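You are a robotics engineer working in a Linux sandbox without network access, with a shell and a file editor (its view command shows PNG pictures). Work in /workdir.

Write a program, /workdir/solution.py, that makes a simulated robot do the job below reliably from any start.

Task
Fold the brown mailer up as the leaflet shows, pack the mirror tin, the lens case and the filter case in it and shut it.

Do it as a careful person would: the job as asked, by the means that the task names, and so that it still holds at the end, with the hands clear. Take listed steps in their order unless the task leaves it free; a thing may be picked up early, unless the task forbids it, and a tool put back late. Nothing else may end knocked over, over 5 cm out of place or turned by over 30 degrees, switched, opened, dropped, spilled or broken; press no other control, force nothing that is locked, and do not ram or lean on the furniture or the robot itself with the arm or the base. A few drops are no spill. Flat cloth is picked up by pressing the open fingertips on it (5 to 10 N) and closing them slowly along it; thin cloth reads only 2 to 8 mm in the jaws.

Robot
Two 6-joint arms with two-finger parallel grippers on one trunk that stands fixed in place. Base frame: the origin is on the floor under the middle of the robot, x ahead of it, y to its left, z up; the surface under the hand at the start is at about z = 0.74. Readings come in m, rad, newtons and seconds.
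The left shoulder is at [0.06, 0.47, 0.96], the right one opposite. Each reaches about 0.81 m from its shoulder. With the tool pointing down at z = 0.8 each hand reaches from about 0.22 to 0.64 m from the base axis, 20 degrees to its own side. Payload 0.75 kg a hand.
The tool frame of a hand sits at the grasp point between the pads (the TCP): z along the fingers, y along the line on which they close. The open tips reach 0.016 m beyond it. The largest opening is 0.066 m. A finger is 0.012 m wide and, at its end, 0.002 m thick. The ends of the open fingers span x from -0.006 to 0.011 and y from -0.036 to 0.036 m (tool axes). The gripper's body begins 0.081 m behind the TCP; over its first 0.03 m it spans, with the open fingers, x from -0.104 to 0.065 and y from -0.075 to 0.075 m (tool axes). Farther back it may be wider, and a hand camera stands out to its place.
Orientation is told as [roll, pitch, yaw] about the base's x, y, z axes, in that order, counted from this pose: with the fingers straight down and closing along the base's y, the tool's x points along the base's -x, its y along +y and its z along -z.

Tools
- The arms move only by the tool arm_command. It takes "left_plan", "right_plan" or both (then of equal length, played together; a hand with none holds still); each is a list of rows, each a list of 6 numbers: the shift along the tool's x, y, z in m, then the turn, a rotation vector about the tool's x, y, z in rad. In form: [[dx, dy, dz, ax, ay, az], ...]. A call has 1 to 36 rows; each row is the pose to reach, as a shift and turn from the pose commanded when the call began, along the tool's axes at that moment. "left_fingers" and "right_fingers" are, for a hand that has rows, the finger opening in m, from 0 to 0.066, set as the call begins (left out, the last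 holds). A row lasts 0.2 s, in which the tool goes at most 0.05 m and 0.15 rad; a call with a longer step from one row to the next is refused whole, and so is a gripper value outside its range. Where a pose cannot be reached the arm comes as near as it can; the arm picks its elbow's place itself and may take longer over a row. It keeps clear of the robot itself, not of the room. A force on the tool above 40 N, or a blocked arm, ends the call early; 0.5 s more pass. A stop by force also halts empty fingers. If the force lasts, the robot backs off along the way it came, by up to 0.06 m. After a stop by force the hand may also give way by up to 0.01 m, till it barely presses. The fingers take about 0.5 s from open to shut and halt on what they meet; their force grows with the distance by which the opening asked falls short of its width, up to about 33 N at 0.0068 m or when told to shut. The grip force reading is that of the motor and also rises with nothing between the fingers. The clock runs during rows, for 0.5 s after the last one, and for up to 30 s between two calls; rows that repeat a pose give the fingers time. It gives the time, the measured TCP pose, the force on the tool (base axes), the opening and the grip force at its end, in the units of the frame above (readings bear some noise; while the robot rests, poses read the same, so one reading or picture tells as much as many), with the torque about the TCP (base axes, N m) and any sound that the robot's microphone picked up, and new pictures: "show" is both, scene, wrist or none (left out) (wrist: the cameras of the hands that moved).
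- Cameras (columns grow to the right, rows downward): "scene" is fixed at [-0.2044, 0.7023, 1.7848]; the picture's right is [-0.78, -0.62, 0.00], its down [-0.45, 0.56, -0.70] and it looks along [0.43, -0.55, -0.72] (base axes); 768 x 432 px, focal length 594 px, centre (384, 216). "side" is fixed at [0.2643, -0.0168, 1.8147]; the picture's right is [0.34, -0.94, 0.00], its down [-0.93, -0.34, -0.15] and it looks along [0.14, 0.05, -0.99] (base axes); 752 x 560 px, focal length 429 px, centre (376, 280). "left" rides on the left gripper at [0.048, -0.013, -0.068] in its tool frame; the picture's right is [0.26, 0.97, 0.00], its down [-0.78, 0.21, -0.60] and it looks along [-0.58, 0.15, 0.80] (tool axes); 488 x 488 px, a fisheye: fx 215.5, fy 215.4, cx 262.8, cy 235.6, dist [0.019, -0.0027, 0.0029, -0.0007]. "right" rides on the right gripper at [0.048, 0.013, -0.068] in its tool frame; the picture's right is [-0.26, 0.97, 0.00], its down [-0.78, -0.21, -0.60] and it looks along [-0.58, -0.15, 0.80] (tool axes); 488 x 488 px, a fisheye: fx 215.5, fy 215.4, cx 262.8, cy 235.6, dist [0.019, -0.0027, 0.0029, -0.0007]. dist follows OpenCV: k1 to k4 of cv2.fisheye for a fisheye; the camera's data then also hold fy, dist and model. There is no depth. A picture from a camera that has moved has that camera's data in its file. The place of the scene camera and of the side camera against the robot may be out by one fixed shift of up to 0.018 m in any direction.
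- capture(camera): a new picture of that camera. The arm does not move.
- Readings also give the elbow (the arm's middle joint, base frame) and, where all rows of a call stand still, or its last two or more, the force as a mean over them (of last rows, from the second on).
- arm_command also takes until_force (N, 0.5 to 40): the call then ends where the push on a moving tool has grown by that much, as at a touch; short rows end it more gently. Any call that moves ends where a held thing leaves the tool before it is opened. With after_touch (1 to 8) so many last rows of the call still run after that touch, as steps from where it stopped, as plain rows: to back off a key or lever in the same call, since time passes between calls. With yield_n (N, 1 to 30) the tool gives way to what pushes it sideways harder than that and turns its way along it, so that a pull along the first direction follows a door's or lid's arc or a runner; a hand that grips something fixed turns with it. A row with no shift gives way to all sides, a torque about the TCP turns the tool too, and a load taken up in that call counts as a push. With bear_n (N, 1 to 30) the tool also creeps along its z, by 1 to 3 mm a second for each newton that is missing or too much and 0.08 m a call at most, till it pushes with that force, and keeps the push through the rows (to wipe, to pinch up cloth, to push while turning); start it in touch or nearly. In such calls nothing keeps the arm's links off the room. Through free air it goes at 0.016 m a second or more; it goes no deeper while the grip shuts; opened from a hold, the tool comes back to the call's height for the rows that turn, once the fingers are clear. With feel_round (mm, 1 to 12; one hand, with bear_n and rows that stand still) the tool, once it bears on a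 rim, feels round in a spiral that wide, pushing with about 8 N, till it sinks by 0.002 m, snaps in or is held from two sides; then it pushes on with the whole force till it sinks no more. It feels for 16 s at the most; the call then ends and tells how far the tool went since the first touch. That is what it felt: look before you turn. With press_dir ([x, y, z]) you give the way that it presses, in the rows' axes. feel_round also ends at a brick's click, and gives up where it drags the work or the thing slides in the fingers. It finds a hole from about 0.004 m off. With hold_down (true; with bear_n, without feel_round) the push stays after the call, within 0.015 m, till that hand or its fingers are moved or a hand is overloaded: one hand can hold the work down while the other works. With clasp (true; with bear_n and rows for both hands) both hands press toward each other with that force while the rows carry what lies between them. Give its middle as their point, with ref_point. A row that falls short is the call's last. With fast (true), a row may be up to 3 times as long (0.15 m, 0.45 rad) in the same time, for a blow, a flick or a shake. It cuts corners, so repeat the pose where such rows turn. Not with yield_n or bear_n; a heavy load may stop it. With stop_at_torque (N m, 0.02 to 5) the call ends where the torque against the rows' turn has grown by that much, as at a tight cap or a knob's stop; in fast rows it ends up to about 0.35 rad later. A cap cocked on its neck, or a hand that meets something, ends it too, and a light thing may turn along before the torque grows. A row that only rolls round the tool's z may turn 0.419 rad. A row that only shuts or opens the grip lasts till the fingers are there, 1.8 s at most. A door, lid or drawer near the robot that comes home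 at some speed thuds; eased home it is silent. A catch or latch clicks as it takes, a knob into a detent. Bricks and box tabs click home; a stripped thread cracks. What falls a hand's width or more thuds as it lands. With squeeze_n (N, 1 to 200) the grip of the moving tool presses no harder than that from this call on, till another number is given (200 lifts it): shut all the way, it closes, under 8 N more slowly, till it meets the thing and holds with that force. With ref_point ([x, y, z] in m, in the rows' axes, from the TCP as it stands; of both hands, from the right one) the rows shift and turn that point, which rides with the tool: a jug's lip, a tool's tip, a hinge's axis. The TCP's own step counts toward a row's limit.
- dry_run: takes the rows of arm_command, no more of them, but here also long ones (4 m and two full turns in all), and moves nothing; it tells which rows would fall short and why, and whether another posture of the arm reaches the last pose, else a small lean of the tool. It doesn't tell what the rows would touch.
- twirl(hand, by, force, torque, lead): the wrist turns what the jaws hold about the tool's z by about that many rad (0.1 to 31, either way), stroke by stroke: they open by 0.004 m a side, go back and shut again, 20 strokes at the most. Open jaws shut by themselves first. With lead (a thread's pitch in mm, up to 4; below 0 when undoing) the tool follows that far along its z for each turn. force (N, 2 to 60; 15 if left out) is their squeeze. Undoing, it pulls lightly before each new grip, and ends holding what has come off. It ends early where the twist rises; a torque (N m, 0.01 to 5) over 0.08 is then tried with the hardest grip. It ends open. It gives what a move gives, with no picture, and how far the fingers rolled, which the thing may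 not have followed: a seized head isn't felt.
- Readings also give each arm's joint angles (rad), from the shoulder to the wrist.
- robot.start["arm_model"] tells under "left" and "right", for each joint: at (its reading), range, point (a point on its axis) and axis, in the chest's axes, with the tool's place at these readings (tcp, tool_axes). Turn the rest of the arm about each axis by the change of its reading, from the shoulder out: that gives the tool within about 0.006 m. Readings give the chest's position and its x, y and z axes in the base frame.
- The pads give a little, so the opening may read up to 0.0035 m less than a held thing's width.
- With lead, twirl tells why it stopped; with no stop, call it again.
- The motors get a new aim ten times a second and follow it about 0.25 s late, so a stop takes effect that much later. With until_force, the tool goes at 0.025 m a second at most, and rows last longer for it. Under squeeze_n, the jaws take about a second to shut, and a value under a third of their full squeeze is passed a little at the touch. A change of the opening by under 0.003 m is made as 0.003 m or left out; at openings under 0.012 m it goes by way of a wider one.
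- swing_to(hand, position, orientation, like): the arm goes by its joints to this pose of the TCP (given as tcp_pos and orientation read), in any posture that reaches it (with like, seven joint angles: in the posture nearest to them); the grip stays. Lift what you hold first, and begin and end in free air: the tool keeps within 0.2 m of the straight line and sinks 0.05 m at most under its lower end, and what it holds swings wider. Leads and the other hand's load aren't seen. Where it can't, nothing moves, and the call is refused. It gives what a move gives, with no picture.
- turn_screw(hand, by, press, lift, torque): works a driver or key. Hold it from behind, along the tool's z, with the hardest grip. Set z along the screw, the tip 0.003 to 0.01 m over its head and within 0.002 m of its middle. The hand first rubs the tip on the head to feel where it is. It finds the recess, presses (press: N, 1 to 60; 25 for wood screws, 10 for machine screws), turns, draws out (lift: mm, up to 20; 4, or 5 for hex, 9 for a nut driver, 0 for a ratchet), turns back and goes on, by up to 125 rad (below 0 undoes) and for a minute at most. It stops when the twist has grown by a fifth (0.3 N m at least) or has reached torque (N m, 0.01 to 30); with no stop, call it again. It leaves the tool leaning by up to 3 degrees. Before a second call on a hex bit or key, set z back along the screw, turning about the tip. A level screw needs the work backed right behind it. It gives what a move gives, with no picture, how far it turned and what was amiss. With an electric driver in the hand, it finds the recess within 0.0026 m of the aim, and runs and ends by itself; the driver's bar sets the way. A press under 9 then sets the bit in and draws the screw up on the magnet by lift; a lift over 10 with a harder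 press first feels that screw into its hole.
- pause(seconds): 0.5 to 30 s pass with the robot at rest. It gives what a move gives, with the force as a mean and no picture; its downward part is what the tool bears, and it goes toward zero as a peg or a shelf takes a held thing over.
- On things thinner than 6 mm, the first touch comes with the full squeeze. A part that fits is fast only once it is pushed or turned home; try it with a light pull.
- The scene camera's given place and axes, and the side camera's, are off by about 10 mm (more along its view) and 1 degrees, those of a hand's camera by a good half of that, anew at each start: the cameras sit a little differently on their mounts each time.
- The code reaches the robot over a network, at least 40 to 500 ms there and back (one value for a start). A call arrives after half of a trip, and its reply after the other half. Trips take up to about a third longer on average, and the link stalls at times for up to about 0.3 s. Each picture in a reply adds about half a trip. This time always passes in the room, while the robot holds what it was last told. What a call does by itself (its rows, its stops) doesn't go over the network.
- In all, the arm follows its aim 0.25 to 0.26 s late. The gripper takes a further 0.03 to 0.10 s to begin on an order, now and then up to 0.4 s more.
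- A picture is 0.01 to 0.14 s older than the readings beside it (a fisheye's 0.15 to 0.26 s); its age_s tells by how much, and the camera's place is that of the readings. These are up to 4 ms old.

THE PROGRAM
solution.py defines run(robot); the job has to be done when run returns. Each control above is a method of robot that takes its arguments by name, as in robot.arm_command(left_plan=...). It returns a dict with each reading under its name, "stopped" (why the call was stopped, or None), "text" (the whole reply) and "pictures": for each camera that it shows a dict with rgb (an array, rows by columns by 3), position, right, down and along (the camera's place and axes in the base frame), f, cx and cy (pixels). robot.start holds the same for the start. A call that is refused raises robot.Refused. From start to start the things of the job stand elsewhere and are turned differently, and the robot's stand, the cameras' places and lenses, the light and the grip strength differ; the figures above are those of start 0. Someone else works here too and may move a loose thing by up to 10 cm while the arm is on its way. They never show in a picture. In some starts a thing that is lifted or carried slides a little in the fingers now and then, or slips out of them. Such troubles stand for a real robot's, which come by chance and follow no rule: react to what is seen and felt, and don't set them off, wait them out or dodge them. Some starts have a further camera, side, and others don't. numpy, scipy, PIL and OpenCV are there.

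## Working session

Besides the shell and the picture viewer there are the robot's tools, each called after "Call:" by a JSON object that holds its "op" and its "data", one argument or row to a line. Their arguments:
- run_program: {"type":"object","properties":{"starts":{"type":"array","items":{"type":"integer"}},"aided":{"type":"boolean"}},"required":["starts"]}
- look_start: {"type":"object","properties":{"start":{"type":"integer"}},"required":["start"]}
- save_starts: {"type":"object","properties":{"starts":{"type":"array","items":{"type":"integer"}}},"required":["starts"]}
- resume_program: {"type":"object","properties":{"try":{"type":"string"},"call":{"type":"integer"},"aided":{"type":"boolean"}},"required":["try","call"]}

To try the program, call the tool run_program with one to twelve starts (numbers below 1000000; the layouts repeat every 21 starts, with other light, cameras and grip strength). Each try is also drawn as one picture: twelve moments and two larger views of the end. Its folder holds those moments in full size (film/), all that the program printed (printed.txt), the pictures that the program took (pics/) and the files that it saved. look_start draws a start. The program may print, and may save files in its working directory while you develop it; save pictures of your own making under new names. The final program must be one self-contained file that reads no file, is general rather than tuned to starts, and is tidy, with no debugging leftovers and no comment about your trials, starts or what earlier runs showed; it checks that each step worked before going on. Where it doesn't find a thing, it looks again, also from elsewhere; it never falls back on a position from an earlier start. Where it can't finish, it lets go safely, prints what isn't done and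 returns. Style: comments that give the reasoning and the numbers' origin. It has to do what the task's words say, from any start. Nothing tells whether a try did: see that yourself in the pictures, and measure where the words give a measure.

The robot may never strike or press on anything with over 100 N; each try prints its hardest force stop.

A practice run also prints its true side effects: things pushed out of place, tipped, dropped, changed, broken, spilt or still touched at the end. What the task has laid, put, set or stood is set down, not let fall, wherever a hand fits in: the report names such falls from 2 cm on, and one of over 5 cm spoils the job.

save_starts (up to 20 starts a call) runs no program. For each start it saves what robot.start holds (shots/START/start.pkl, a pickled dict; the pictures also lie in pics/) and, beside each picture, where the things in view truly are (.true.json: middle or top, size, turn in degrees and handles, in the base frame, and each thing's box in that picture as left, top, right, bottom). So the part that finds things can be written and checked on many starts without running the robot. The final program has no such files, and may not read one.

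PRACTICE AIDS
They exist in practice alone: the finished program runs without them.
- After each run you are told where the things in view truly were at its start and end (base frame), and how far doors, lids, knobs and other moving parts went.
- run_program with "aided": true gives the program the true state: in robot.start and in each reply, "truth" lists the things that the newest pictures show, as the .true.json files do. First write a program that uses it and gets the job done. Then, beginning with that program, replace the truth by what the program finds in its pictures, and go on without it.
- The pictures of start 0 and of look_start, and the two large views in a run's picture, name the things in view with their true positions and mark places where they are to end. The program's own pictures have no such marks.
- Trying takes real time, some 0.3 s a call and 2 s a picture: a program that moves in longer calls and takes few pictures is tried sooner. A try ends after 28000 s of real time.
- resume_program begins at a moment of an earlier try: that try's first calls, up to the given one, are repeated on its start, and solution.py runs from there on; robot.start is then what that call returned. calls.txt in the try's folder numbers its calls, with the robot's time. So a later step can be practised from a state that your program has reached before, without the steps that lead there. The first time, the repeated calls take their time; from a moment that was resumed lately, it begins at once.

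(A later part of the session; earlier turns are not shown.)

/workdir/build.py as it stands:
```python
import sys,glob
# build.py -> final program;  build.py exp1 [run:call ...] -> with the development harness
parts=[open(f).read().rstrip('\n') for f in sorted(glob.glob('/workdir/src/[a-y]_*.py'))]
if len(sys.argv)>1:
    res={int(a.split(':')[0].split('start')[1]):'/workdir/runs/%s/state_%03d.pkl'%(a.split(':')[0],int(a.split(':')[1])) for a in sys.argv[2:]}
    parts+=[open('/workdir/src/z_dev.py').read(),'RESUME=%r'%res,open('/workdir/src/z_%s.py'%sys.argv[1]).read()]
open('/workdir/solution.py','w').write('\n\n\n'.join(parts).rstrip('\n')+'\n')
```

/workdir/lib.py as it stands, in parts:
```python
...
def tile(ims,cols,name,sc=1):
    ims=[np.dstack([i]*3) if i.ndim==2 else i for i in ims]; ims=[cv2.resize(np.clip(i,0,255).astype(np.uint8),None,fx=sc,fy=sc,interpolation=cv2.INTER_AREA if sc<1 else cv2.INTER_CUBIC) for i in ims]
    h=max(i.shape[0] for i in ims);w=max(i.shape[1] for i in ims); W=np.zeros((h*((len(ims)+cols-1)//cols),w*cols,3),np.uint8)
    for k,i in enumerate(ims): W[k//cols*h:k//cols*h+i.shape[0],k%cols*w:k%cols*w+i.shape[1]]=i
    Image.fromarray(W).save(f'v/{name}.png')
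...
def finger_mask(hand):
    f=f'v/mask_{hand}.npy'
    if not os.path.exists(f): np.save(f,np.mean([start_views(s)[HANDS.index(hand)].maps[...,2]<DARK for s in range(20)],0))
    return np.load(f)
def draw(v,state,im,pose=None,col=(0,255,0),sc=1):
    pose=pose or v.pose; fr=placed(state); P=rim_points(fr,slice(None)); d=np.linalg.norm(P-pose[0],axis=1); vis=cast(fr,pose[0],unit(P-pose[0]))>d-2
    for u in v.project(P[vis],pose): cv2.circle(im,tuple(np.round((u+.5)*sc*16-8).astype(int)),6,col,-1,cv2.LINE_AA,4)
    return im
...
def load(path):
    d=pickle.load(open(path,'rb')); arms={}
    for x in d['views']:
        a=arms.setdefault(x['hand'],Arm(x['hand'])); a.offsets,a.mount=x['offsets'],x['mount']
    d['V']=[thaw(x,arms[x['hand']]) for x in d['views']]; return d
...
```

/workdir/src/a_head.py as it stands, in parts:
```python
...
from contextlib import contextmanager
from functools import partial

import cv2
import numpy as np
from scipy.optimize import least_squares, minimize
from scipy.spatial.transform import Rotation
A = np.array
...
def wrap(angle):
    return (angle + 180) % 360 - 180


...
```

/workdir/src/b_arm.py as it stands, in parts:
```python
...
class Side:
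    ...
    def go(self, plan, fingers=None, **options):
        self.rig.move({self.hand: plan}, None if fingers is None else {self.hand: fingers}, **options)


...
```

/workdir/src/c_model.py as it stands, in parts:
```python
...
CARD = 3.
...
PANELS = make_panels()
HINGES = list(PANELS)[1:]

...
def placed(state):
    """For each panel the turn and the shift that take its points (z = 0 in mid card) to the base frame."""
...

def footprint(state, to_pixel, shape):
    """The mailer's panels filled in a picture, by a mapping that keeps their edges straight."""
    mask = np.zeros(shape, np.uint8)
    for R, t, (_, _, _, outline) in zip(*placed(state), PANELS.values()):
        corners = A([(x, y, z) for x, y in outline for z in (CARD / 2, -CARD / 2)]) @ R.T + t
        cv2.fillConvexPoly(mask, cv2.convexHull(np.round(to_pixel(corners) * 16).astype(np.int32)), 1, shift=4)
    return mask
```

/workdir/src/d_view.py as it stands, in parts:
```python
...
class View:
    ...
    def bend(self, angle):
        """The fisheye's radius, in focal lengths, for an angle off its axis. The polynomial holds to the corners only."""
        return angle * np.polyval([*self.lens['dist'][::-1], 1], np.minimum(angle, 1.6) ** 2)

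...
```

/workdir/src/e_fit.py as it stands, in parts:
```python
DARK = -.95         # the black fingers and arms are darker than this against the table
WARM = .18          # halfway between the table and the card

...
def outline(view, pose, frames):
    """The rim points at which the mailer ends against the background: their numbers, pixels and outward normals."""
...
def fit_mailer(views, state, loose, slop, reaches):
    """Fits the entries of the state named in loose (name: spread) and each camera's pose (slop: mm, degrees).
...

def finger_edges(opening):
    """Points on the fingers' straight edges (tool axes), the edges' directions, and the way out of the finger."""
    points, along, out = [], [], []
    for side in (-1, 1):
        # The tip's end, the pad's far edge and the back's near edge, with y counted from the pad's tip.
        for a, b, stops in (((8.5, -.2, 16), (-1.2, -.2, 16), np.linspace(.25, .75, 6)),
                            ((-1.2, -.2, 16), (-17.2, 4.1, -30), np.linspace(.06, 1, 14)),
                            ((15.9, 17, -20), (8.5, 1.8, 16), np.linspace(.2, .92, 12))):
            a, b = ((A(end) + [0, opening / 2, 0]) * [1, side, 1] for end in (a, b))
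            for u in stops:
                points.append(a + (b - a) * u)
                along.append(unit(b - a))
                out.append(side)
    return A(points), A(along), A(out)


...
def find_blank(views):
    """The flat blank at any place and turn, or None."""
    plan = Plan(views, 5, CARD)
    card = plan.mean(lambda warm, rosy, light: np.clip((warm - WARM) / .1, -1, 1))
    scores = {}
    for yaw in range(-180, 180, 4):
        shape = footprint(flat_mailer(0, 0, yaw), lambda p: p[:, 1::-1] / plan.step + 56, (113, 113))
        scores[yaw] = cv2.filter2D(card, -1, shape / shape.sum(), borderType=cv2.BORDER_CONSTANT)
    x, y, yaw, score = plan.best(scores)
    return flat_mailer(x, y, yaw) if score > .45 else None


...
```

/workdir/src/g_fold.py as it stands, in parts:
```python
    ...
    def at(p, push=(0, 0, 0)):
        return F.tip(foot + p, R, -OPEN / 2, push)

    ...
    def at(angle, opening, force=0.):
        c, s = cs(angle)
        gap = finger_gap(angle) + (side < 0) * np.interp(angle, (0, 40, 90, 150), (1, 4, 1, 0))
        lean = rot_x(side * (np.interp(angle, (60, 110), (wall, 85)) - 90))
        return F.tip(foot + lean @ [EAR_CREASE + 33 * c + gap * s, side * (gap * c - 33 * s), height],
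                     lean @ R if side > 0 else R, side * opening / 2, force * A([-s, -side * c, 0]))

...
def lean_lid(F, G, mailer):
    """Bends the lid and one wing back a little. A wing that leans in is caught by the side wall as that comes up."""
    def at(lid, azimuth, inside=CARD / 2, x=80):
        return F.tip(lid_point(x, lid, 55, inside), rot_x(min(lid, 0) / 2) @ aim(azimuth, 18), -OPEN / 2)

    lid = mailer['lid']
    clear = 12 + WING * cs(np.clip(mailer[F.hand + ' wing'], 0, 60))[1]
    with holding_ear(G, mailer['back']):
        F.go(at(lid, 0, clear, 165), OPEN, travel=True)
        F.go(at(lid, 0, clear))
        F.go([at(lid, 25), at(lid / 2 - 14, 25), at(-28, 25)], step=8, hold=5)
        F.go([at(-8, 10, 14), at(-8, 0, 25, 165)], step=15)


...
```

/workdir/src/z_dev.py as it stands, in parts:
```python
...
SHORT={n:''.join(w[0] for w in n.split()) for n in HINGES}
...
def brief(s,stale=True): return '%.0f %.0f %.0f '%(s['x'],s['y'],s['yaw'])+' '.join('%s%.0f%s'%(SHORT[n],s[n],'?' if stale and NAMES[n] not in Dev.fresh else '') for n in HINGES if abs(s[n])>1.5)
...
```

Call:
{"op": "resume_program", "data": {
  "try": "054_start11",
  "call": 210,
  "aided": true
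}}

```text
start 11: the program ran to its end; ended at 889 s after 205 calls; force stops 0; side effects: none; picture: runs/056_start11/film.png
truly, at the start (base frame, m): brown mailer middle [0.241, 0.065, 0.741], turned -104.0 degrees; mirror tin middle [0.336, 0.46, 0.748], turned -21.0 degrees; brown mailer inside top [0.245, 0.064, 0.743], turned -104.0 degrees; lens case middle [0.431, 0.274, 0.748], turned -173.0 degrees; filter case middle [0.382, -0.246, 0.748], turned -178.0 degrees; brown mailer back wall middle [0.319, 0.045, 0.741], turned to -0.0 degrees (shut 90.0, open 0.0); brown mailer right back ear middle [0.29, -0.063, 0.741], turned to 0.0 degrees (shut 90.0, open 0.0); brown mailer right outer wall middle [0.211, -0.054, 0.741], turned to -0.0 degrees (shut 90.0, open 0.0); brown mailer lid middle [0.396, 0.026, 0.741], turned to -0.0 degrees (shut 90.0, open 0.0); brown mailer right lid wing middle [0.37, -0.074, 0.741], turned to 0.0 degrees (shut 90.0, open 0.0); brown mailer right wall top middle [0.203, -0.085, 0.741], turned to -0.0 degrees (shut 90.0, open 0.0); brown mailer front wall middle [0.163, 0.085, 0.741], turned to 0.0 degrees (shut 90.0, open 0.0); brown mailer left inner wall middle [0.287, 0.246, 0.741], turned to -0.0 degrees (shut 90.0, open 0.0); brown mailer right front ear middle [0.137, -0.024, 0.741], turned to -0.0 degrees (shut 90.0, open 0.0); brown mailer left back ear middle [0.345, 0.155, 0.741], turned to 0.0 degrees (shut 90.0, open 0.0); brown mailer right inner wall middle [0.195, -0.116, 0.741], turned to 0.0 degrees (shut 90.0, open 0.0)
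truly, at the end (base frame, m): brown mailer right wall top middle [0.383, -0.104, 0.799], turned to 94.4 degrees (shut 90.0, open 0.0); brown mailer left wall top middle [0.36, 0.075, 0.8], turned to 80.3 degrees (shut 90.0, open 0.0); brown mailer right outer wall middle [0.383, -0.107, 0.771], turned to 89.5 degrees (shut 90.0, open 0.0); brown mailer right lid wing middle [0.383, -0.094, 0.776], turned to 96.1 degrees (shut 90.0, open 0.0); brown mailer right inner wall middle [0.383, -0.1, 0.771], turned to 84.9 degrees (shut 90.0, open 0.0); brown mailer left outer wall middle [0.36, 0.078, 0.771], turned to 89.6 degrees (shut 90.0, open 0.0); brown mailer left inner wall middle [0.361, 0.071, 0.772], turned to 98.9 degrees (shut 90.0, open 0.0); brown mailer lid middle [0.372, -0.015, 0.797], turned to 91.3 degrees (shut 90.0, open 0.0); brown mailer front wall middle [0.32, -0.021, 0.77], turned to 89.1 degrees (shut 90.0, open 0.0); brown mailer back wall middle [0.422, -0.008, 0.771], turned to 91.3 degrees (shut 90.0, open 0.0); leaflet middle [0.704, 0.104, 0.873], turned -86.0 degrees; lens tissue pack middle [0.305, -0.573, 0.771], turned -90.0 degrees; acetone dropper middle [0.215, -0.552, 0.785], turned -90.0 degrees
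truly, parts that move: brown mailer back wall turns from 90 (shut) to 0 (open) degrees: -0 at the start, -0 to 91.3 on the way, 91.3 at the end; brown mailer right back ear turns from 90 (shut) to 0 (open) degrees: 0 at the start, 0 to 95.9 on the way, 89.5 at the end; brown mailer right outer wall turns from 90 (shut) to 0 (open) degrees: -0 at the start, -0 to 90.6 on the way, 89.5 at the end; brown mailer lid turns from 90 (shut) to 0 (open) degrees: -0 at the start, -14.2 to 91.4 on the way, 91.3 at the end; brown mailer right lid wing turns from 90 (shut) to 0 (open) degrees: 0 at the start, -45.1 to 172 on the way, 96.1 at the end; brown mailer right wall top turns from 90 (shut) to 0 (open) degrees: -0 at the start, -0 to 97 on the way, 94.4 at the end; brown mailer front wall turns from 90 (shut) to 0 (open) degrees: 0 at the start, 0 to 91.2 on the way, 89.1 at the end; brown mailer left inner wall turns from 90 (shut) to 0 (open) degrees: -0 at the start, -0 to 109.7 on the way, 98.9 at the end
done 888.6
```

```bash
cd /workdir; cat runs/056_start11/log.txt
```

```text
223 494s lean_lid right 392 -3 -86 f91 b84 l-2 lfe96 lbe89 rfe96 rbe96 rw-21 rt9 ri7 | [4.8 4.2 0.1] 0.98
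237 523s lift_side right 393 -2 -85 f89 b83 l-2 lfe96 lbe89 rfe96 rbe96 rw-21 ro41 rt10 ri8 | [5.1 4.  0.1] 0.98
260 568s roll_side right 392 -4 -84 f90 b88 l-2 lfe97 lbe90 rfe90 rbe90 rw-21 ro90 rt80 ri100 | [ 5.1  4.4 -0.4] 0.95
273 595s crease_side left 391 -3 -84 f90 b88 l-2 lfe97 lbe90 lt10 li5 rfe90 rbe90 rw-21 ro90 rt80 ri100 | [ 5.4  4.5 -0.3] 0.96
287 624s lift_side left 391 -4 -85 f90 b89 l-2 lfe97 lbe90 lo38 lt14 li7 rfe90 rbe90 rw-21 ro90 rt80 ri100 | [5.7 2.9 0.3] 0.96
313 675s roll_side left 389 -11 -86 f89 b89 lfe90 lbe90 lo90 lt80 li100 rfe89 rbe89 rw-21 ro90 rt80 ri99 | [ 4.5  4.4 -0.2] 0.99
hover mirror tin [ 4.  4. 21.] 0.64 moved [-4. -4.]
inside [('lens', -351.0, 31.0, 8.0, 87), ('filt', 370.0, -42.0, 8.0, 87), ('mirr', -43.0, 13.0, 11.0, -110)]
329 710s pack 389 -11 -86 f89 b89 lfe90 lbe90 lo90 lt80 li100 rfe89 rbe89 rw-21 ro90 rt80 ri99 | [ 4.8  4.6 -0.2] 0.99
hover lens case [ 5.  5. -1.] 0.91 moved [-5. -4.]
inside [('lens', 42.0, 17.0, 11.0, -82), ('filt', 370.0, -42.0, 8.0, 87), ('mirr', -43.0, 13.0, 11.0, -110)]
345 745s pack 389 -11 -86 f89 b89 lfe90 lbe90 lo90 lt80 li100 rfe89 rbe89 rw-21 ro90 rt80 ri99 | [ 5.   4.5 -0.2] 0.99
hover filter case [ 7.  3. -1.] 0.74 moved [-7. -3.]
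inside [('lens', 42.0, 17.0, 11.0, -82), ('filt', -3.0, 0.0, 19.0, -88), ('mirr', -44.0, 14.0, 11.0, -110)]
359 775s pack 389 -11 -86 f89 b89 lfe90 lbe90 lo90 lt80 li100 rfe89 rbe89 rw-21 ro90 rt80 ri99 | [ 5.   4.5 -0.2] 0.98
376 805s fold_wing right 388 -8 -85 f90 b89 l-2 lfe90 lbe89 lo90 lt80 li99 rfe90 rbe89 rw96 ro90 rt80 ri99 | [ 4.5  4.5 -0.1] 0.98
393 834s fold_wing left 388 -8 -86 f90 b90 l-2 lfe90 lbe90 lw96 lo90 lt80 li99 rfe90 rbe90 rw96 ro90 rt80 ri99 | [ 5.   3.7 -0.1] 0.97
405 865s fold_tuck left 389 -12 -87 f90 b90 t50 lfe90 lbe90 lw96 lo90 lt80 li99 rfe89 rbe89 rw96 ro90 rt95 ri85 | [5.7 3.9 0.2] 0.97
415 889s shut_lid left 372 -15 -83 f89 b91 l91 t88 lfe90 lbe90 lw96 lo90 lt80 li99 rfe89 rbe90 rw96 ro90 rt94 ri85 | [ 5.1  5.  -0.1] 1.00
```

```bash
cd /workdir && python3 - <<'EOF'
p='src/g_fold.py'; s=open(p).read()
s=s.replace("inside=CARD / 2, x=80):","inside=CARD / 2, x=64):").replace("F.go([at(lid, 25), at(lid / 2 - 14, 25), at(-28, 25)], step=8, hold=5)","F.go([at(lid, 15), at(lid / 2 - 14, 15), at(-28, 15)], step=8, hold=5)").replace("at(-8, 10, 14)","at(-8, 5, 14)")
open(p,'w').write(s)
EOF
cat > w1.py <<'EOF'
exec(open('lib.py').read())
ims=[]
for f in ['054_start11/look_112','054_start11/look_160','056_start11/look_223','056_start11/look_237','056_start11/look_359','056_start11/look_405']:
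    d=load(f'runs/{f}.pkl'); ims+=[v.lens['rgb'] for v in d['V']]
tile(ims,4,'a',.8)
EOF
python3 w1.py
```

```text
(no output)
```

View /workdir/v/a.png

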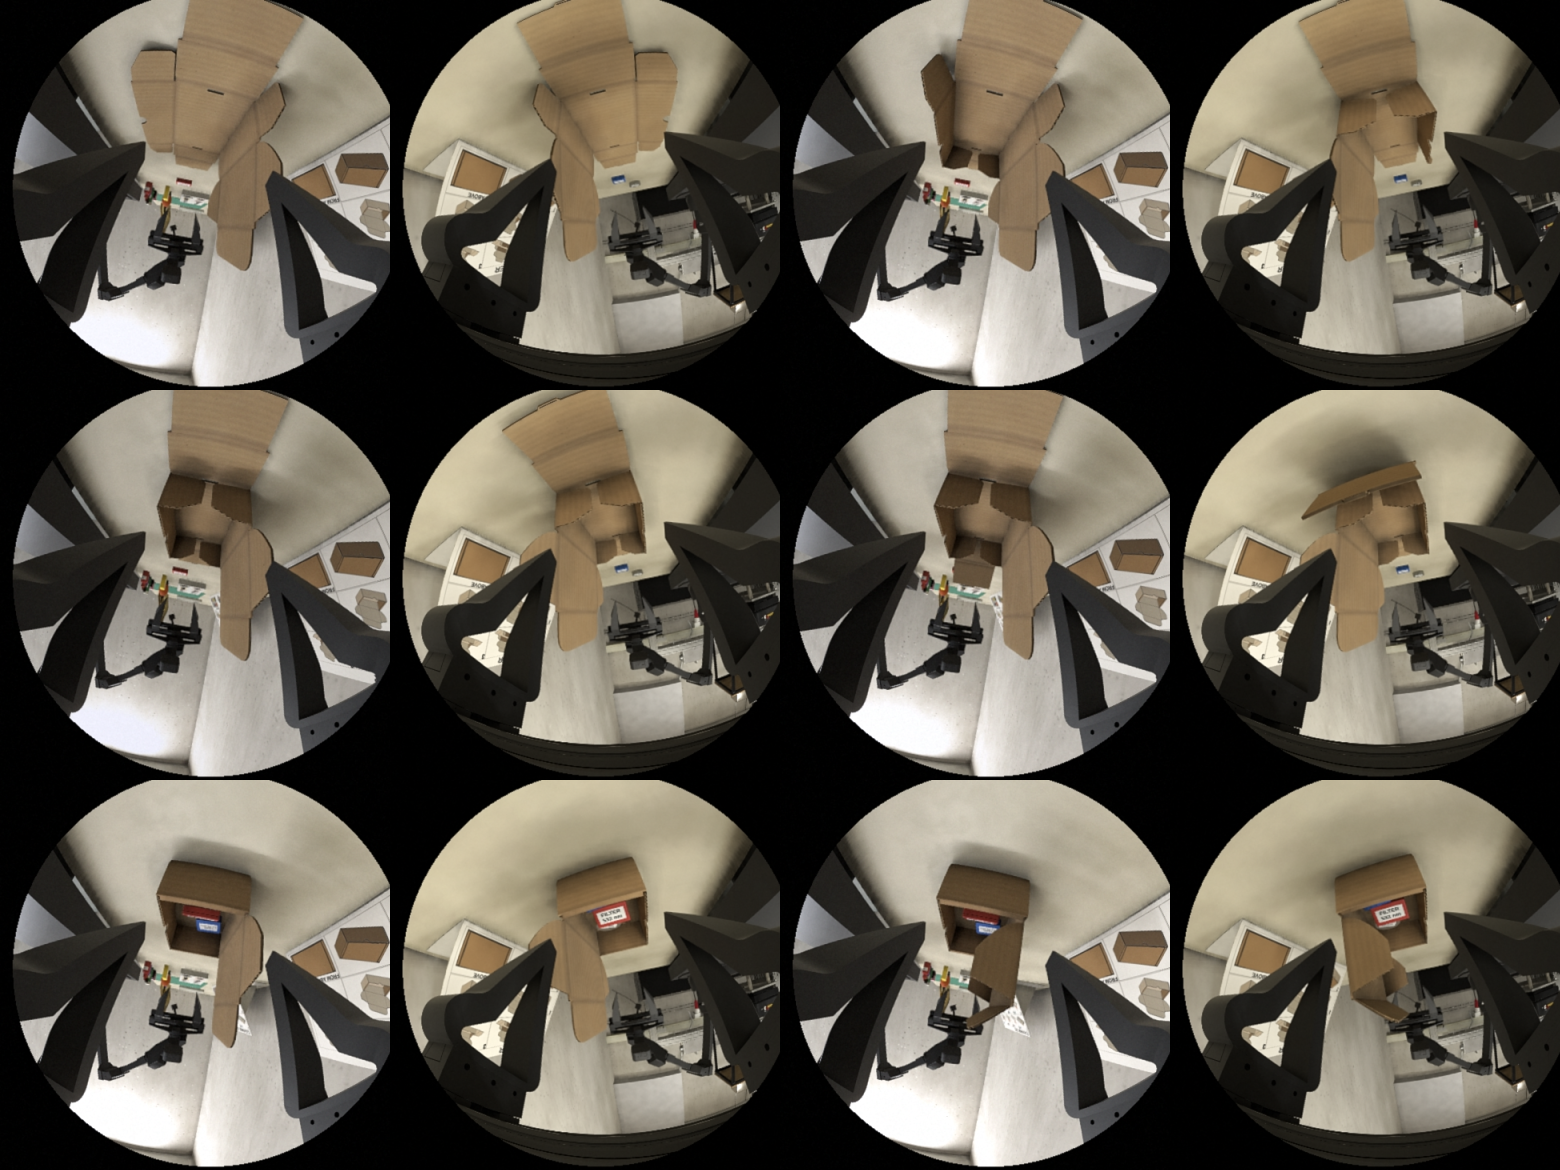

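```bash
cd /workdir
cat > w1.py <<'EOF'
exec(open('lib.py').read())
ims=[]
for f in ['054_start0/look_193','054_start3/look_203','054_start15/look_128','056_start11/look_405']:
    d=load(f'runs/{f}.pkl')
    for v in d['V']:
        w,l=v.maps[...,0],v.maps[...,2]
        c=np.clip((w-WARM)/.1,-1,1)*(l>DARK-.4)
        ims+=[v.lens['rgb'],np.dstack([128+127*c,128+0*c+60*(l<DARK),128-127*c])]
tile(ims,4,'a',.7)
EOF
python3 w1.py
```

```text
(no output)
```

View /workdir/v/a.png

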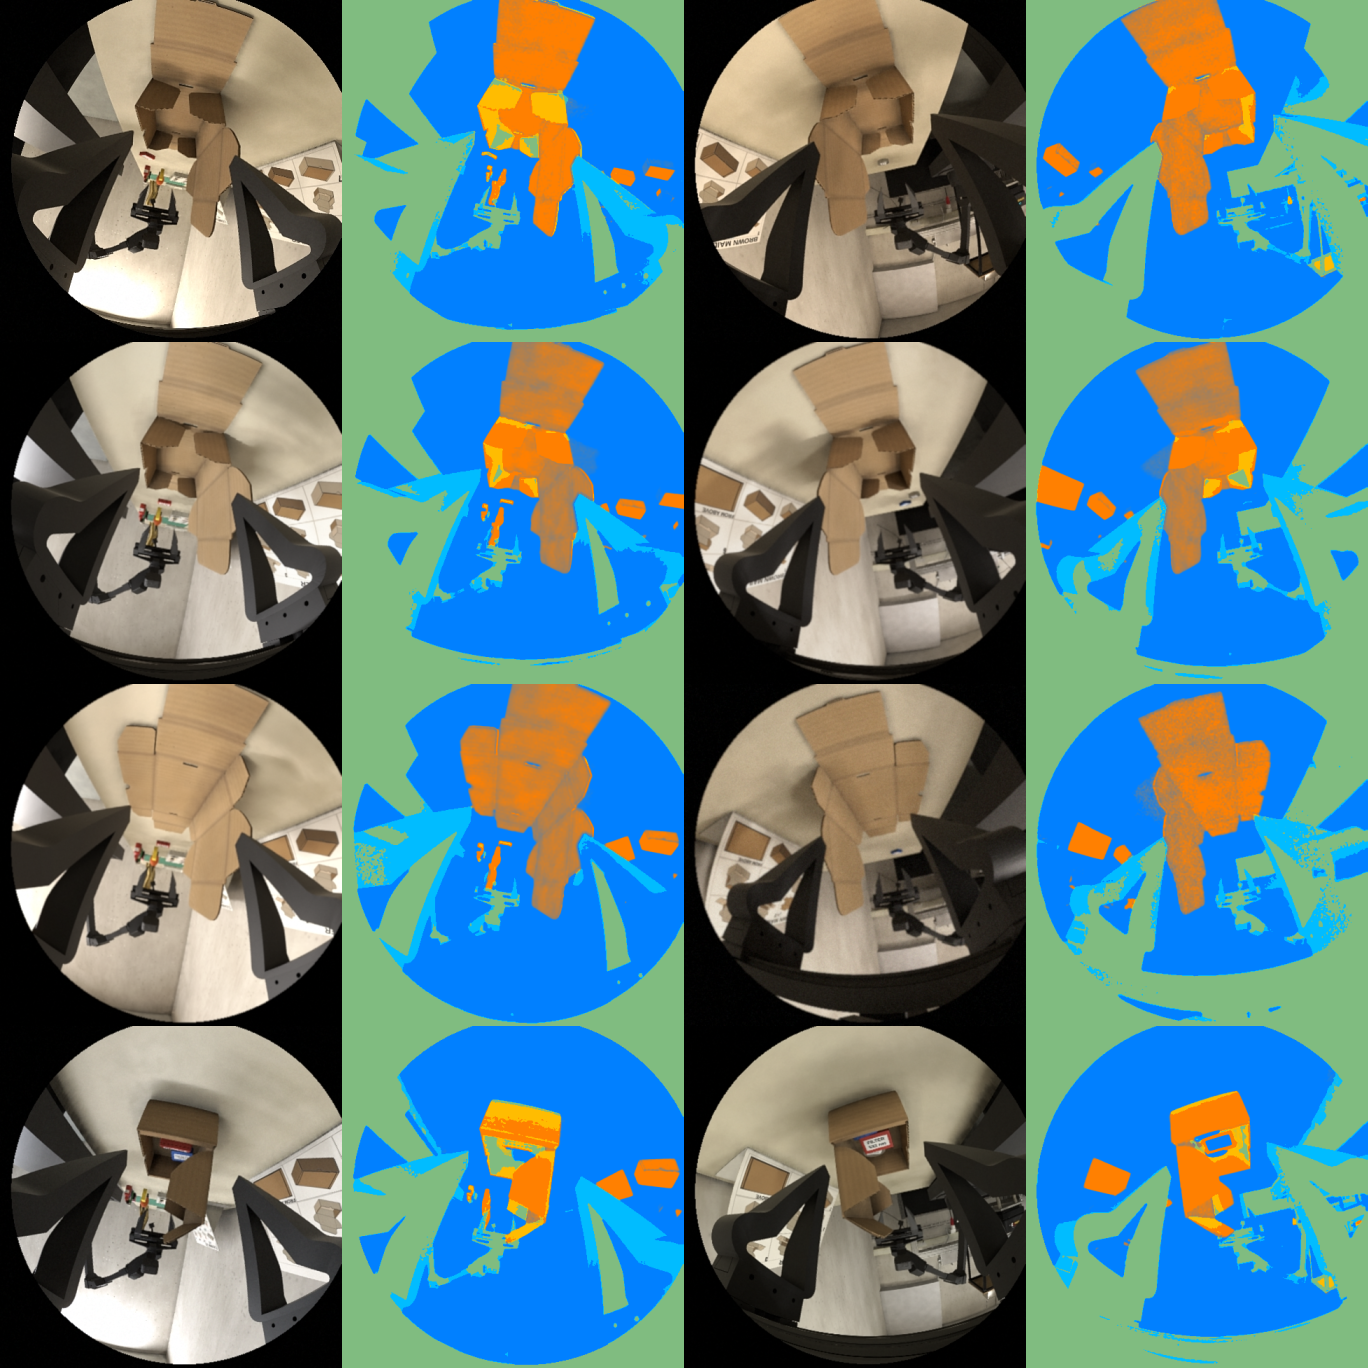

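```bash
cd /workdir && python3 - <<'EOF'
p='src/c_model.py'; s=open(p).read()
a=s.index('def footprint(')
s=s[:a]+'''def make_loop(outline, count=24):
    """An outline with points between its corners, so that it can follow a lens's bend."""
    corners, steps = A(outline + outline[:1], float), np.arange(count) * len(outline) / count
    return np.column_stack([np.interp(steps, np.arange(len(corners)), values) for values in corners.T] + [0 * steps])


LOOPS = A([make_loop(outline) for _, _, _, outline in PANELS.values()])


def footprint(state, to_pixel, shape):
    """The mailer's panels filled in a picture."""
    R, t = placed(state)
    mask = np.zeros(shape, np.uint8)
    for loop in np.round(to_pixel(LOOPS @ R.transpose(0, 2, 1) + t[:, None]) * 16).astype(np.int32):
        cv2.fillPoly(mask, [loop], 1, shift=4)
    return mask
'''
open(p,'w').write(s)
p='src/e_fit.py'; s=open(p).read()
s=s.replace("lambda p: p[:, 1::-1] / plan.step + 56","lambda p: p[..., 1::-1] / plan.step + 56")
open(p,'w').write(s)
EOF
cat > w2.py <<'EOF'
exec(open('lib.py').read())
for r in sorted(glob.glob('runs/05[246]_start*')):
    fs=sorted(glob.glob(r+'/look_*.pkl'))
    if not fs: continue
    for f in (fs[0],fs[-2]):
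        d=load(f); out=[]
        for v in d['V']:
            M=footprint(d['fit'],v.project,v.maps.shape[:2]); w,l=v.maps[...,0],v.maps[...,2]
            i=(cv2.erode(M,np.ones((7,7)))>0)&(l>DARK); o=(cv2.dilate(M,np.ones((25,25)))>cv2.dilate(M,np.ones((7,7))))&(l>DARK)
            fm=finger_mask(v.arm.hand)>.98
            out.append('in %s out %s fing l%s w%s'%(np.percentile(w[i],[5,25,75]),np.percentile(w[o],[50,90,97]),np.percentile(l[fm],[95,99]),np.percentile(w[fm],[99])))
        print(f[5:-4],*out)
EOF
python3 w2.py
```

```text
052_start0/look_032 in [0.26 0.27 0.29] out [-0.    0.02  0.03] fing l[-1.18 -0.8 ] w[0.12] in [0.24 0.26 0.28] out [-0.01  0.01  0.02] fing l[-1.61 -1.38] w[0.03]
052_start0/look_153 in [0.26 0.28 0.3 ] out [-0.    0.07  0.1 ] fing l[-1.19 -0.84] w[0.1] in [0.24 0.25 0.28] out [-0.02  0.03  0.05] fing l[-1.61 -1.36] w[0.03]
052_start11/look_041 in [0.25 0.26 0.28] out [-0.    0.02  0.03] fing l[-1.21 -0.95] w[0.05] in [0.24 0.26 0.28] out [-0.    0.01  0.02] fing l[-1.72 -1.44] w[0.03]
052_start11/look_127 in [0.24 0.26 0.28] out [-0.01  0.09  0.12] fing l[-1.07 -0.79] w[0.05] in [0.24 0.26 0.28] out [-0.    0.03  0.05] fing l[-1.65 -1.41] w[0.03]
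052_start15/look_032 in [0.23 0.24 0.26] out [0.   0.02 0.04] fing l[-0.8  -0.67] w[0.06] in [0.23 0.24 0.26] out [-0.01  0.01  0.03] fing l[-1.38 -1.22] w[0.06]
052_start15/look_084 in [0.23 0.25 0.27] out [-0.    0.03  0.05] fing l[-0.69 -0.51] w[0.06] in [0.23 0.24 0.27] out [-0.01  0.02  0.04] fing l[-1.44 -1.28] w[0.07]Traceback (most recent call last):
  File "/workdir/w2.py", line 5, in <module>
    for f in (fs[0],fs[-2]):
                    ~~^^^^
IndexError: list index out of range
```

```bash
cd /workdir && sed -i "s/05\[246\]/05[46]/; s/(fs\[0\],fs\[-2\])/(fs[-3],)/" w2.py && python3 w2.py; sed -n 1,60p u4.py | head -5
```

```text
054_start0/look_193 in [0.25 0.27 0.29] out [-0.    0.06  0.1 ] fing l[-1.15 -0.82] w[0.11] in [0.23 0.25 0.28] out [-0.02  0.03  0.05] fing l[-1.59 -1.34] w[0.03]
054_start11/look_182 in [0.24 0.26 0.28] out [-0.01  0.05  0.11] fing l[-1.08 -0.79] w[0.06] in [0.24 0.25 0.28] out [-0.01  0.05  0.06] fing l[-1.63 -1.39] w[0.02]
054_start15/look_113 in [0.22 0.23 0.26] out [-0.02  0.05  0.1 ] fing l[-0.61 -0.45] w[0.03] in [0.22 0.24 0.28] out [-0.02  0.06  0.1 ] fing l[-1.41 -1.27] w[0.07]
054_start3/look_203 in [0.21 0.22 0.26] out [-0.01  0.05  0.11] fing l[-0.93 -0.67] w[0.03] in [0.21 0.23 0.26] out [-0.02  0.03  0.12] fing l[-1.49 -1.35] w[0.05]
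056_start11/look_393 in [-0.09  0.28  0.43] out [-0.01  0.05  0.09] fing l[-1.03 -0.76] w[0.05] in [0.03 0.27 0.39] out [-0.01  0.05  0.06] fing l[-1.62 -1.36] w[0.02]
exec(open('lib.py').read())
T=start_truth(9)
for n,t in T.items(): print(n,{k:v for k,v in t.items() if k in('centre','now','yaw','size')} if 'mailer ' not in n else t.get('now'))
for s in range(20):
    T=start_truth(s); m=T['brown mailer']; c=A(m['centre'][:2])*1e3; p=c+35*A(cs(m['yaw']+90))
```

```bash
cd /workdir && python3 - <<'EOF'
p='src/e_fit.py'; s=open(p).read()
s=s.replace("WARM = .18          # halfway between the table and the card","WARM = .165         # halfway between the table in the card's glow and the brightest card")
s=s.replace("np.clip((warm - WARM) / .1, -1, 1))\n    scores","np.clip((warm - WARM) / .05, -1, 1))\n    scores")
a=s.index('def finger_edges(')
s=s[:a]+'''def match_mailer(views, expected, others):
    """The state near the expected one, or near one of the others, whose silhouette covers the most card."""
    cards = []
    for view in views:
        warm, _, light = np.moveaxis(view.maps, -1, 0)
        # What is dark and not warm may be a finger in front of the card, so it counts for nothing.
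        cards.append(np.clip((warm - WARM) / .05, -1. * (light > DARK + .35), 1) * (light > 2 * DARK))

    def merit(state):
        """In pixels. A crease leaves its expected angle only for more than a misplaced outline would gain."""
        doubt = sum(min(abs(state[name] - expected[name]), 30) * 5 for name in HINGES)
        return sum(card[footprint(state, view.project, card.shape) > 0].sum() for view, card in zip(views, cards)) - doubt

    def climb(state, steps, names):
        best = merit(state)
        for step in steps:
            for _ in range(8):
                before = best
                for name in names:
                    for change in (step, -step):
                        trial = dict(state, **{name: state[name] + change / (2 if name == 'yaw' else 1)})
                        value = merit(trial)
                        if value > best:
                            state, best = trial, value
                            break
                if best == before:
                    break
        return state

    def scan(state):
        for name in HINGES:
            state = max([state] + [dict(state, **{name: angle}) for angle in range(-20, 101, 12)], key=merit)
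        return state

    state = max((climb(guess, (32, 12, 4), PLACE) for guess in [expected] + others), key=merit)
    return climb(scan(state), (6, 2), PLACE + tuple(HINGES))


'''+s[a:]
open(p,'w').write(s)
p='src/c_model.py'; s=open(p).read()
s=s.replace("HINGES = list(PANELS)[1:]","HINGES, PLACE = list(PANELS)[1:], ('x', 'y', 'yaw')")
open(p,'w').write(s)
EOF
cat > w3.py <<'EOF'
exec(open('lib.py').read())
def expect(step,m):
    n,_,h=step.partition(' ')
    return dict(m,**{'crease_wing':{h+' wing':16},'lift_back':dict(back=40),'fold_back':dict(back=85,lid=10),'crease_front':dict(front=12),'lift_front':dict(front=43),
      'fold_front':{'front':90,'left front ear':-22,'right front ear':-22},'fold_ears':{h+' front ear':96,h+' back ear':96},'lean_lid':{'lid':-6,h+' wing':0},'crease_side':{h+' top':7,h+' inner':7},
      'lift_side':{h+' outer':41},'roll_side':{h+' outer':90,h+' top':85,h+' inner':95,'back':89,h+' front ear':90,h+' back ear':90},'fold_wing':{h+' wing':96},'fold_tuck':dict(tuck=50),'shut_lid':dict(lid=90,tuck=90)}.get(n,{}))
def see(V,exp,others):
    m=match_mailer(V,exp,others)
    m2,_,share=fit_mailer(V,m,dict(dict.fromkeys(HINGES,5),x=6,y=6,yaw=3),(1.5,.4),(8,5,3,3))
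    return m,m2,share
def diff(m,t,lim=3): return ' '.join('%s%+.0f'%(SHORT.get(k,k),wrap(m[k]-t[k])) for k in PLACE+tuple(HINGES) if abs(wrap(m[k]-t[k]))>(lim if k in HINGES else 1.5))
if __name__=='__main__':
  mode=sys.argv[1]
  for r in sys.argv[2:]:
    prev=None
    for f in sorted(glob.glob(f'runs/{r}/look_*.pkl')):
        d=load(f); t=d['fit']
        if d['step'] in('drag',) : prev=t; continue
        if prev is None: prev=t; continue
        t0=time.time()
        if d['step']=='shift': prev=dict(prev,**{k:d['belief'][k] for k in PLACE})
        if mode=='ok': m,m2,share=see(d['V'],expect(d['step'],prev),[prev]); tt=t
        else: m,m2,share=see(last['V'],expect(d['step'],last['fit']),[last['fit']]) if 'last' in dir() else (t,t,0); tt=last['fit'] if 'last' in dir() else t
        print(f[-7:-4],d['step'],'|',diff(m,tt,6),'|',diff(m2,tt),'| %.2f %.1fs'%(share,time.time()-t0)); prev=m2; last=d
EOF
python3 w3.py ok 054_start3 056_start11
```

```text
094 crease_wing right | x+2 |  | 1.00 0.5s
106 lift_back right |  |  | 0.91 0.6s
118 fold_back right |  |  | 0.98 0.5s
123 shift | x+3 lt-7 | b-3 lt-5 li+5 | 0.99 0.5s
133 crease_front right | l-7 lt-7 | lt-5 li+5 rt-3 ri+3 | 0.98 0.6s
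143 lift_front right | lt-9 | lt-7 li+6 rt-3 ri+4 | 0.99 0.5s
154 fold_front right | x+2 | lt-5 li+4 rt-4 ri+4 | 0.92 0.5s
159 shift | x+2 | lt-5 li+4 ri+3 | 0.92 0.5s
181 fold_ears right |  | lt-5 li+5 | 0.94 0.6s
203 fold_ears left | t+11 | lt-5 li+4 rt-4 | 0.97 0.6s
217 crease_side right | x+2 lt-8 | lt-7 li+5 | 0.96 0.5s
249 roll_side right | x+64 y-19 yaw-16 f-57 b-93 t-33 lbe+8 lw+15 lt+117 li+75 ro+33 rt+53 ri+23 | x+61 y-15 yaw-15 f-63 b-89 t-33 lbe+7 lw+11 lo+4 lt+117 li+75 rw-3 ro+32 rt+53 ri+23 | 0.21 0.7s
237 lift_side right | rw-8 rt+8 | li-5 rw-8 rt+3 ri-5 | 0.98 0.5s
260 roll_side right | rw-6 | li-4 rw-5 rt+6 ri-5 | 0.95 0.5s
273 crease_side left |  | lt-4 rw-5 rt+6 ri-5 | 0.96 0.5s
287 lift_side left | y+4 | li-3 rw-4 rt+6 ri-4 | 0.96 0.5s
313 roll_side left | x+3 | lo+5 lt+6 li-5 rw-4 rt+6 ri-4 | 0.98 0.6s
329 pack |  | lo+5 lt+6 li-5 rw-4 rt+6 ri-4 | 0.99 0.4s
345 pack | lt+6 rt+6 | lo+5 lt+7 li-5 rw-4 rt+7 ri-4 | 0.99 0.5s
359 pack | lt+7 rt+7 | lo+5 lt+7 li-5 rw-4 rt+7 ri-4 | 0.99 0.5s
376 fold_wing right | x+2 lt+18 rt+7 | lo+5 lt+18 li-5 rt+7 ri-4 | 0.99 0.6s
393 fold_wing left | lt+19 rt+7 | lo+5 lt+18 li-6 rt+7 ri-4 | 0.98 0.5s
405 fold_tuck left | lt+18 rt-7 ri+10 | lo+4 lt+18 li-6 rt-7 ri+10 | 0.99 0.5s
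415 shut_lid left | x+2 lt+18 li-6 rt-7 ri+10 | lo+4 lt+18 li-6 rt-6 ri+10 | 0.99 0.6s
```

```bash
cd /workdir && python3 - <<'EOF'
p='src/e_fit.py'; s=open(p).read()
a=s.index('def match_mailer('); b=s.index('def finger_edges(')
s=s[:a]+'''def follow_mailer(views, before, changes, far=False):
    """The mailer after a step that was to make these changes, and the share of its outline that lies on edges.

    First its silhouette is moved till it covers the most card, then its outline is fitted. far searches the table.
    """
    expected, loose = dict(before, **changes), {'front', 'back', 'lid', 'tuck'} | set(changes) & set(HINGES)
    cards = []
    for view in views:
        warm, _, light = np.moveaxis(view.maps, -1, 0)
        # What is dark and not warm may be a finger in front of the card, so it counts for nothing.
        cards.append(np.clip((warm - WARM) / .05, -1. * (light > DARK + .35), 1) * (light > 2 * DARK))

    def merit(state):
        """In pixels. A crease leaves its expected angle only for more than the model's faults could gain."""
        doubt = sum(min(abs(state[name] - expected[name]), 40) * 3 if name in loose else 200 * (state[name] != expected[name])
                    for name in HINGES)
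        return sum(card[footprint(state, view.project, card.shape) > 0].sum() for view, card in zip(views, cards)) - doubt

    def moved(state, **shifts):
        return dict(state, **{name: state[name] + shift for name, shift in shifts.items()})

    def climb(state, steps, names):
        best = merit(state)
        for step in steps:
            last = None
            while best != last:
                last = best
                for name, sign in product(names, (1, -1)):
                    trial = moved(state, **{name: sign * step / (2 if name == 'yaw' else 1)})
                    best, state = max((best, state), (merit(trial), trial), key=lambda pair: pair[0])
        return state

    def settle(state):
        for name in HINGES:
            state = max([state] + [dict(state, **{name: angle}) for angle in range(-20, 101, 12)], key=merit)
        free = [name for name in HINGES if name in loose or state[name] != expected[name]]
        state = climb(state, (6, 2), [*PLACE, *free])
        state, _, share = fit_mailer(views, state, dict({name: 5 if name in free else 1 for name in HINGES},
                                                        x=6, y=6, yaw=3), (1.5, .4), (8, 5, 3, 3))
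        return state, share

    guesses = [expected, before]
    if far:
        shifts = product(range(-120, 121, 40), range(-160, 161, 40), range(-60, 61, 20))
        guesses = sorted((moved(guess, x=x, y=y, yaw=yaw) for (x, y, yaw), guess in product(shifts, guesses)), key=merit)[-8:]
    guesses = sorted((climb(guess, (24, 10, 4), PLACE) for guess in guesses), key=merit)
    return max(map(settle, guesses[-3 if far else -1:]), key=lambda found: found[1])


'''+s[b:]
open(p,'w').write(s)
p='src/a_head.py'; s=open(p).read()
s=s.replace("from functools import partial\n","from functools import partial\nfrom itertools import product\n").replace("least_squares, minimize","least_squares")
open(p,'w').write(s)
EOF
cat > w3.py <<'EOF'
exec(open('lib.py').read())
def expect(step):
    n,_,h=step.partition(' ')
    return {'crease_wing':{h+' wing':16},'lift_back':dict(back=40),'fold_back':dict(back=85,lid=10),'crease_front':dict(front=12),'lift_front':dict(front=43),
      'fold_front':{'front':90,'left front ear':-22,'right front ear':-22},'fold_ears':{h+' front ear':96,h+' back ear':96},'lean_lid':{'lid':-6,h+' wing':0},'crease_side':{h+' top':7,h+' inner':7},
      'lift_side':{h+' outer':41,h+' inner':8},'roll_side':{h+' outer':90,h+' top':85,h+' inner':95,'back':89},'fold_wing':{h+' wing':96},'fold_tuck':dict(tuck=50),'shut_lid':dict(lid=90,tuck=90)}.get(n,{})
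def diff(m,t,lim=3): return ' '.join('%s%+.0f'%(SHORT.get(k,k),wrap(m[k]-t[k])) for k in PLACE+tuple(HINGES) if abs(wrap(m[k]-t[k]))>(lim if k in HINGES else 1.5))
if __name__=='__main__':
  mode=sys.argv[1]
  for r in sys.argv[2:]:
    prev=None
    for f in sorted(glob.glob(f'runs/{r}/look_*.pkl')):
        d=load(f); t=d['fit']
        if d['step'] in('drag',) or prev is None: prev=t; last=d; continue
        t0=time.time(); ch=expect(d['step'])
        if d['step']=='shift': prev=dict(prev,**{k:d['belief'][k] for k in PLACE})
        V,b=(d['V'],prev) if mode=='ok' else (last['V'],last['fit']); t=t if mode=='ok' else last['fit']
        m,share=follow_mailer(V,b,ch)
        if share<.8: m,share=follow_mailer(V,b,ch,True)
        print(f[-7:-4],d['step'],'|',diff(m,t),'| %.2f %.1fs'%(share,time.time()-t0)); prev=m; last=d
EOF
python3 w3.py ok 054_start3 056_start11 054_start0; echo; python3 w3.py fail 054_start3 056_start11
```

```text
094 crease_wing right |  | 1.00 0.4s
106 lift_back right |  | 0.91 0.4s
118 fold_back right |  | 0.98 0.4s
123 shift |  | 0.99 0.5s
133 crease_front right |  | 0.98 0.5s
143 lift_front right |  | 0.99 0.5s
154 fold_front right |  | 0.92 0.5s
159 shift |  | 0.93 0.4s
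181 fold_ears right |  | 0.94 0.5s
203 fold_ears left |  | 0.97 0.5s
217 crease_side right |  | 0.96 0.5s
249 roll_side right | x+52 y-12 yaw-44 f-57 b-46 l-87 t-45 lt+123 li+34 rfe+7 rbe+11 ro+44 rt-35 ri-51 | 0.26 4.1s
237 lift_side right |  | 0.98 0.5s
260 roll_side right | rfe+7 rbe+6 rt+6 ri-5 | 0.95 0.5s
273 crease_side left | lt-3 rfe+7 rbe+6 rt+6 ri-5 | 0.96 0.5s
287 lift_side left | lt-8 li+6 rfe+7 rbe+6 rt+6 ri-4 | 0.96 0.5s
313 roll_side left | lfe+7 lo+5 lt+6 li-5 rfe+7 rbe+7 rt+5 ri-4 | 0.99 0.5s
329 pack | lfe+7 lo+5 lt+6 li-5 rfe+7 rbe+7 rt+5 ri-4 | 0.99 0.5s
345 pack | lfe+7 lo+6 lt+6 li-5 rfe+7 rbe+7 rt+5 ri-4 | 0.99 0.4s
359 pack | lfe+7 lo+6 lt+6 li-5 rfe+7 rbe+7 rt+5 ri-4 | 0.98 0.4s
376 fold_wing right | lfe+7 lo+5 lt+5 li-4 rfe+7 rbe+7 rw+4 rt+5 ri-4 | 0.98 0.4s
393 fold_wing left | lfe+7 lo+5 lt+5 li-4 rfe+7 rbe+6 rw+4 rt+5 ri-4 | 0.97 0.5s
405 fold_tuck left | lfe+7 lo+5 lt+5 li-4 rfe+7 rbe+7 rw+4 rt-10 ri+10 | 0.99 0.4s
415 shut_lid left | lfe+7 lo+5 lt+5 li-4 rfe+7 rbe+6 rw+4 rt-9 ri+10 | 0.99 0.4s
089 crease_wing right |  | 0.99 0.5s
101 lift_back right |  | 0.95 0.5s
113 fold_back right |  | 0.97 0.5s
118 shift |  | 0.99 0.5s
128 crease_front right |  | 0.99 0.6s
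138 lift_front right |  | 1.00 0.5s
149 fold_front right |  | 0.95 0.5s
171 fold_ears right |  | 0.97 0.5s
193 fold_ears left |  | 0.97 0.5s
207 crease_side right | rt-6 ri+6 | 0.94 0.5s
221 crease_side right | rt-4 | 0.95 0.5s

094 crease_wing right |  | 1.00 0.4s
106 lift_back right |  | 1.00 0.4s
118 fold_back right |  | 0.91 0.5s
123 shift |  | 0.98 0.4s
133 crease_front right | b-3 | 0.99 0.5s
143 lift_front right |  | 0.98 0.5s
154 fold_front right |  | 0.99 0.5s
159 shift |  | 0.93 0.4s
181 fold_ears right |  | 0.93 0.5s
203 fold_ears left |  | 0.94 0.5s
217 crease_side right |  | 0.97 0.4s
249 roll_side right |  | 0.96 0.5s
237 lift_side right |  | 0.98 0.4s
260 roll_side right |  | 0.98 0.5s
273 crease_side left |  | 0.95 0.4s
287 lift_side left |  | 0.96 0.4s
313 roll_side left |  | 0.96 0.5s
329 pack |  | 0.99 0.4s
345 pack |  | 0.99 0.4s
359 pack |  | 0.99 0.4s
376 fold_wing right | rw-4 | 0.98 0.5s
393 fold_wing left |  | 0.98 0.4s
405 fold_tuck left |  | 0.98 0.4s
415 shut_lid left |  | 0.98 0.4s
```

```bash
cd /workdir && cat > w4.py <<'EOF'
exec(open('lib.py').read())
d=load('runs/054_start3/look_249.pkl'); b=load('runs/054_start3/look_217.pkl'); t=dict(d['truth']); t['x']+=2.6; t['y']+=8; t['yaw']+=.8
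print(brief(t,False),d['T']['brown mailer'])
tile([draw(v,t,v.lens['rgb'].copy()) for v in d['V']],2,'a',1.2)
EOF
python3 w4.py
```

```text
353 -77 -94 f83 b73 l6 lfe96 lbe96 rfe90 rbe87 rw15 ro51 rt32 ri72 {'name': 'brown mailer', 'centre': [0.35, -0.085, 0.791], 'size': [0.186, 0.103, 0.003], 'yaw': -95.0, 'tilt': 73, 'foot_top_z': [0.741, 0.841]}
```

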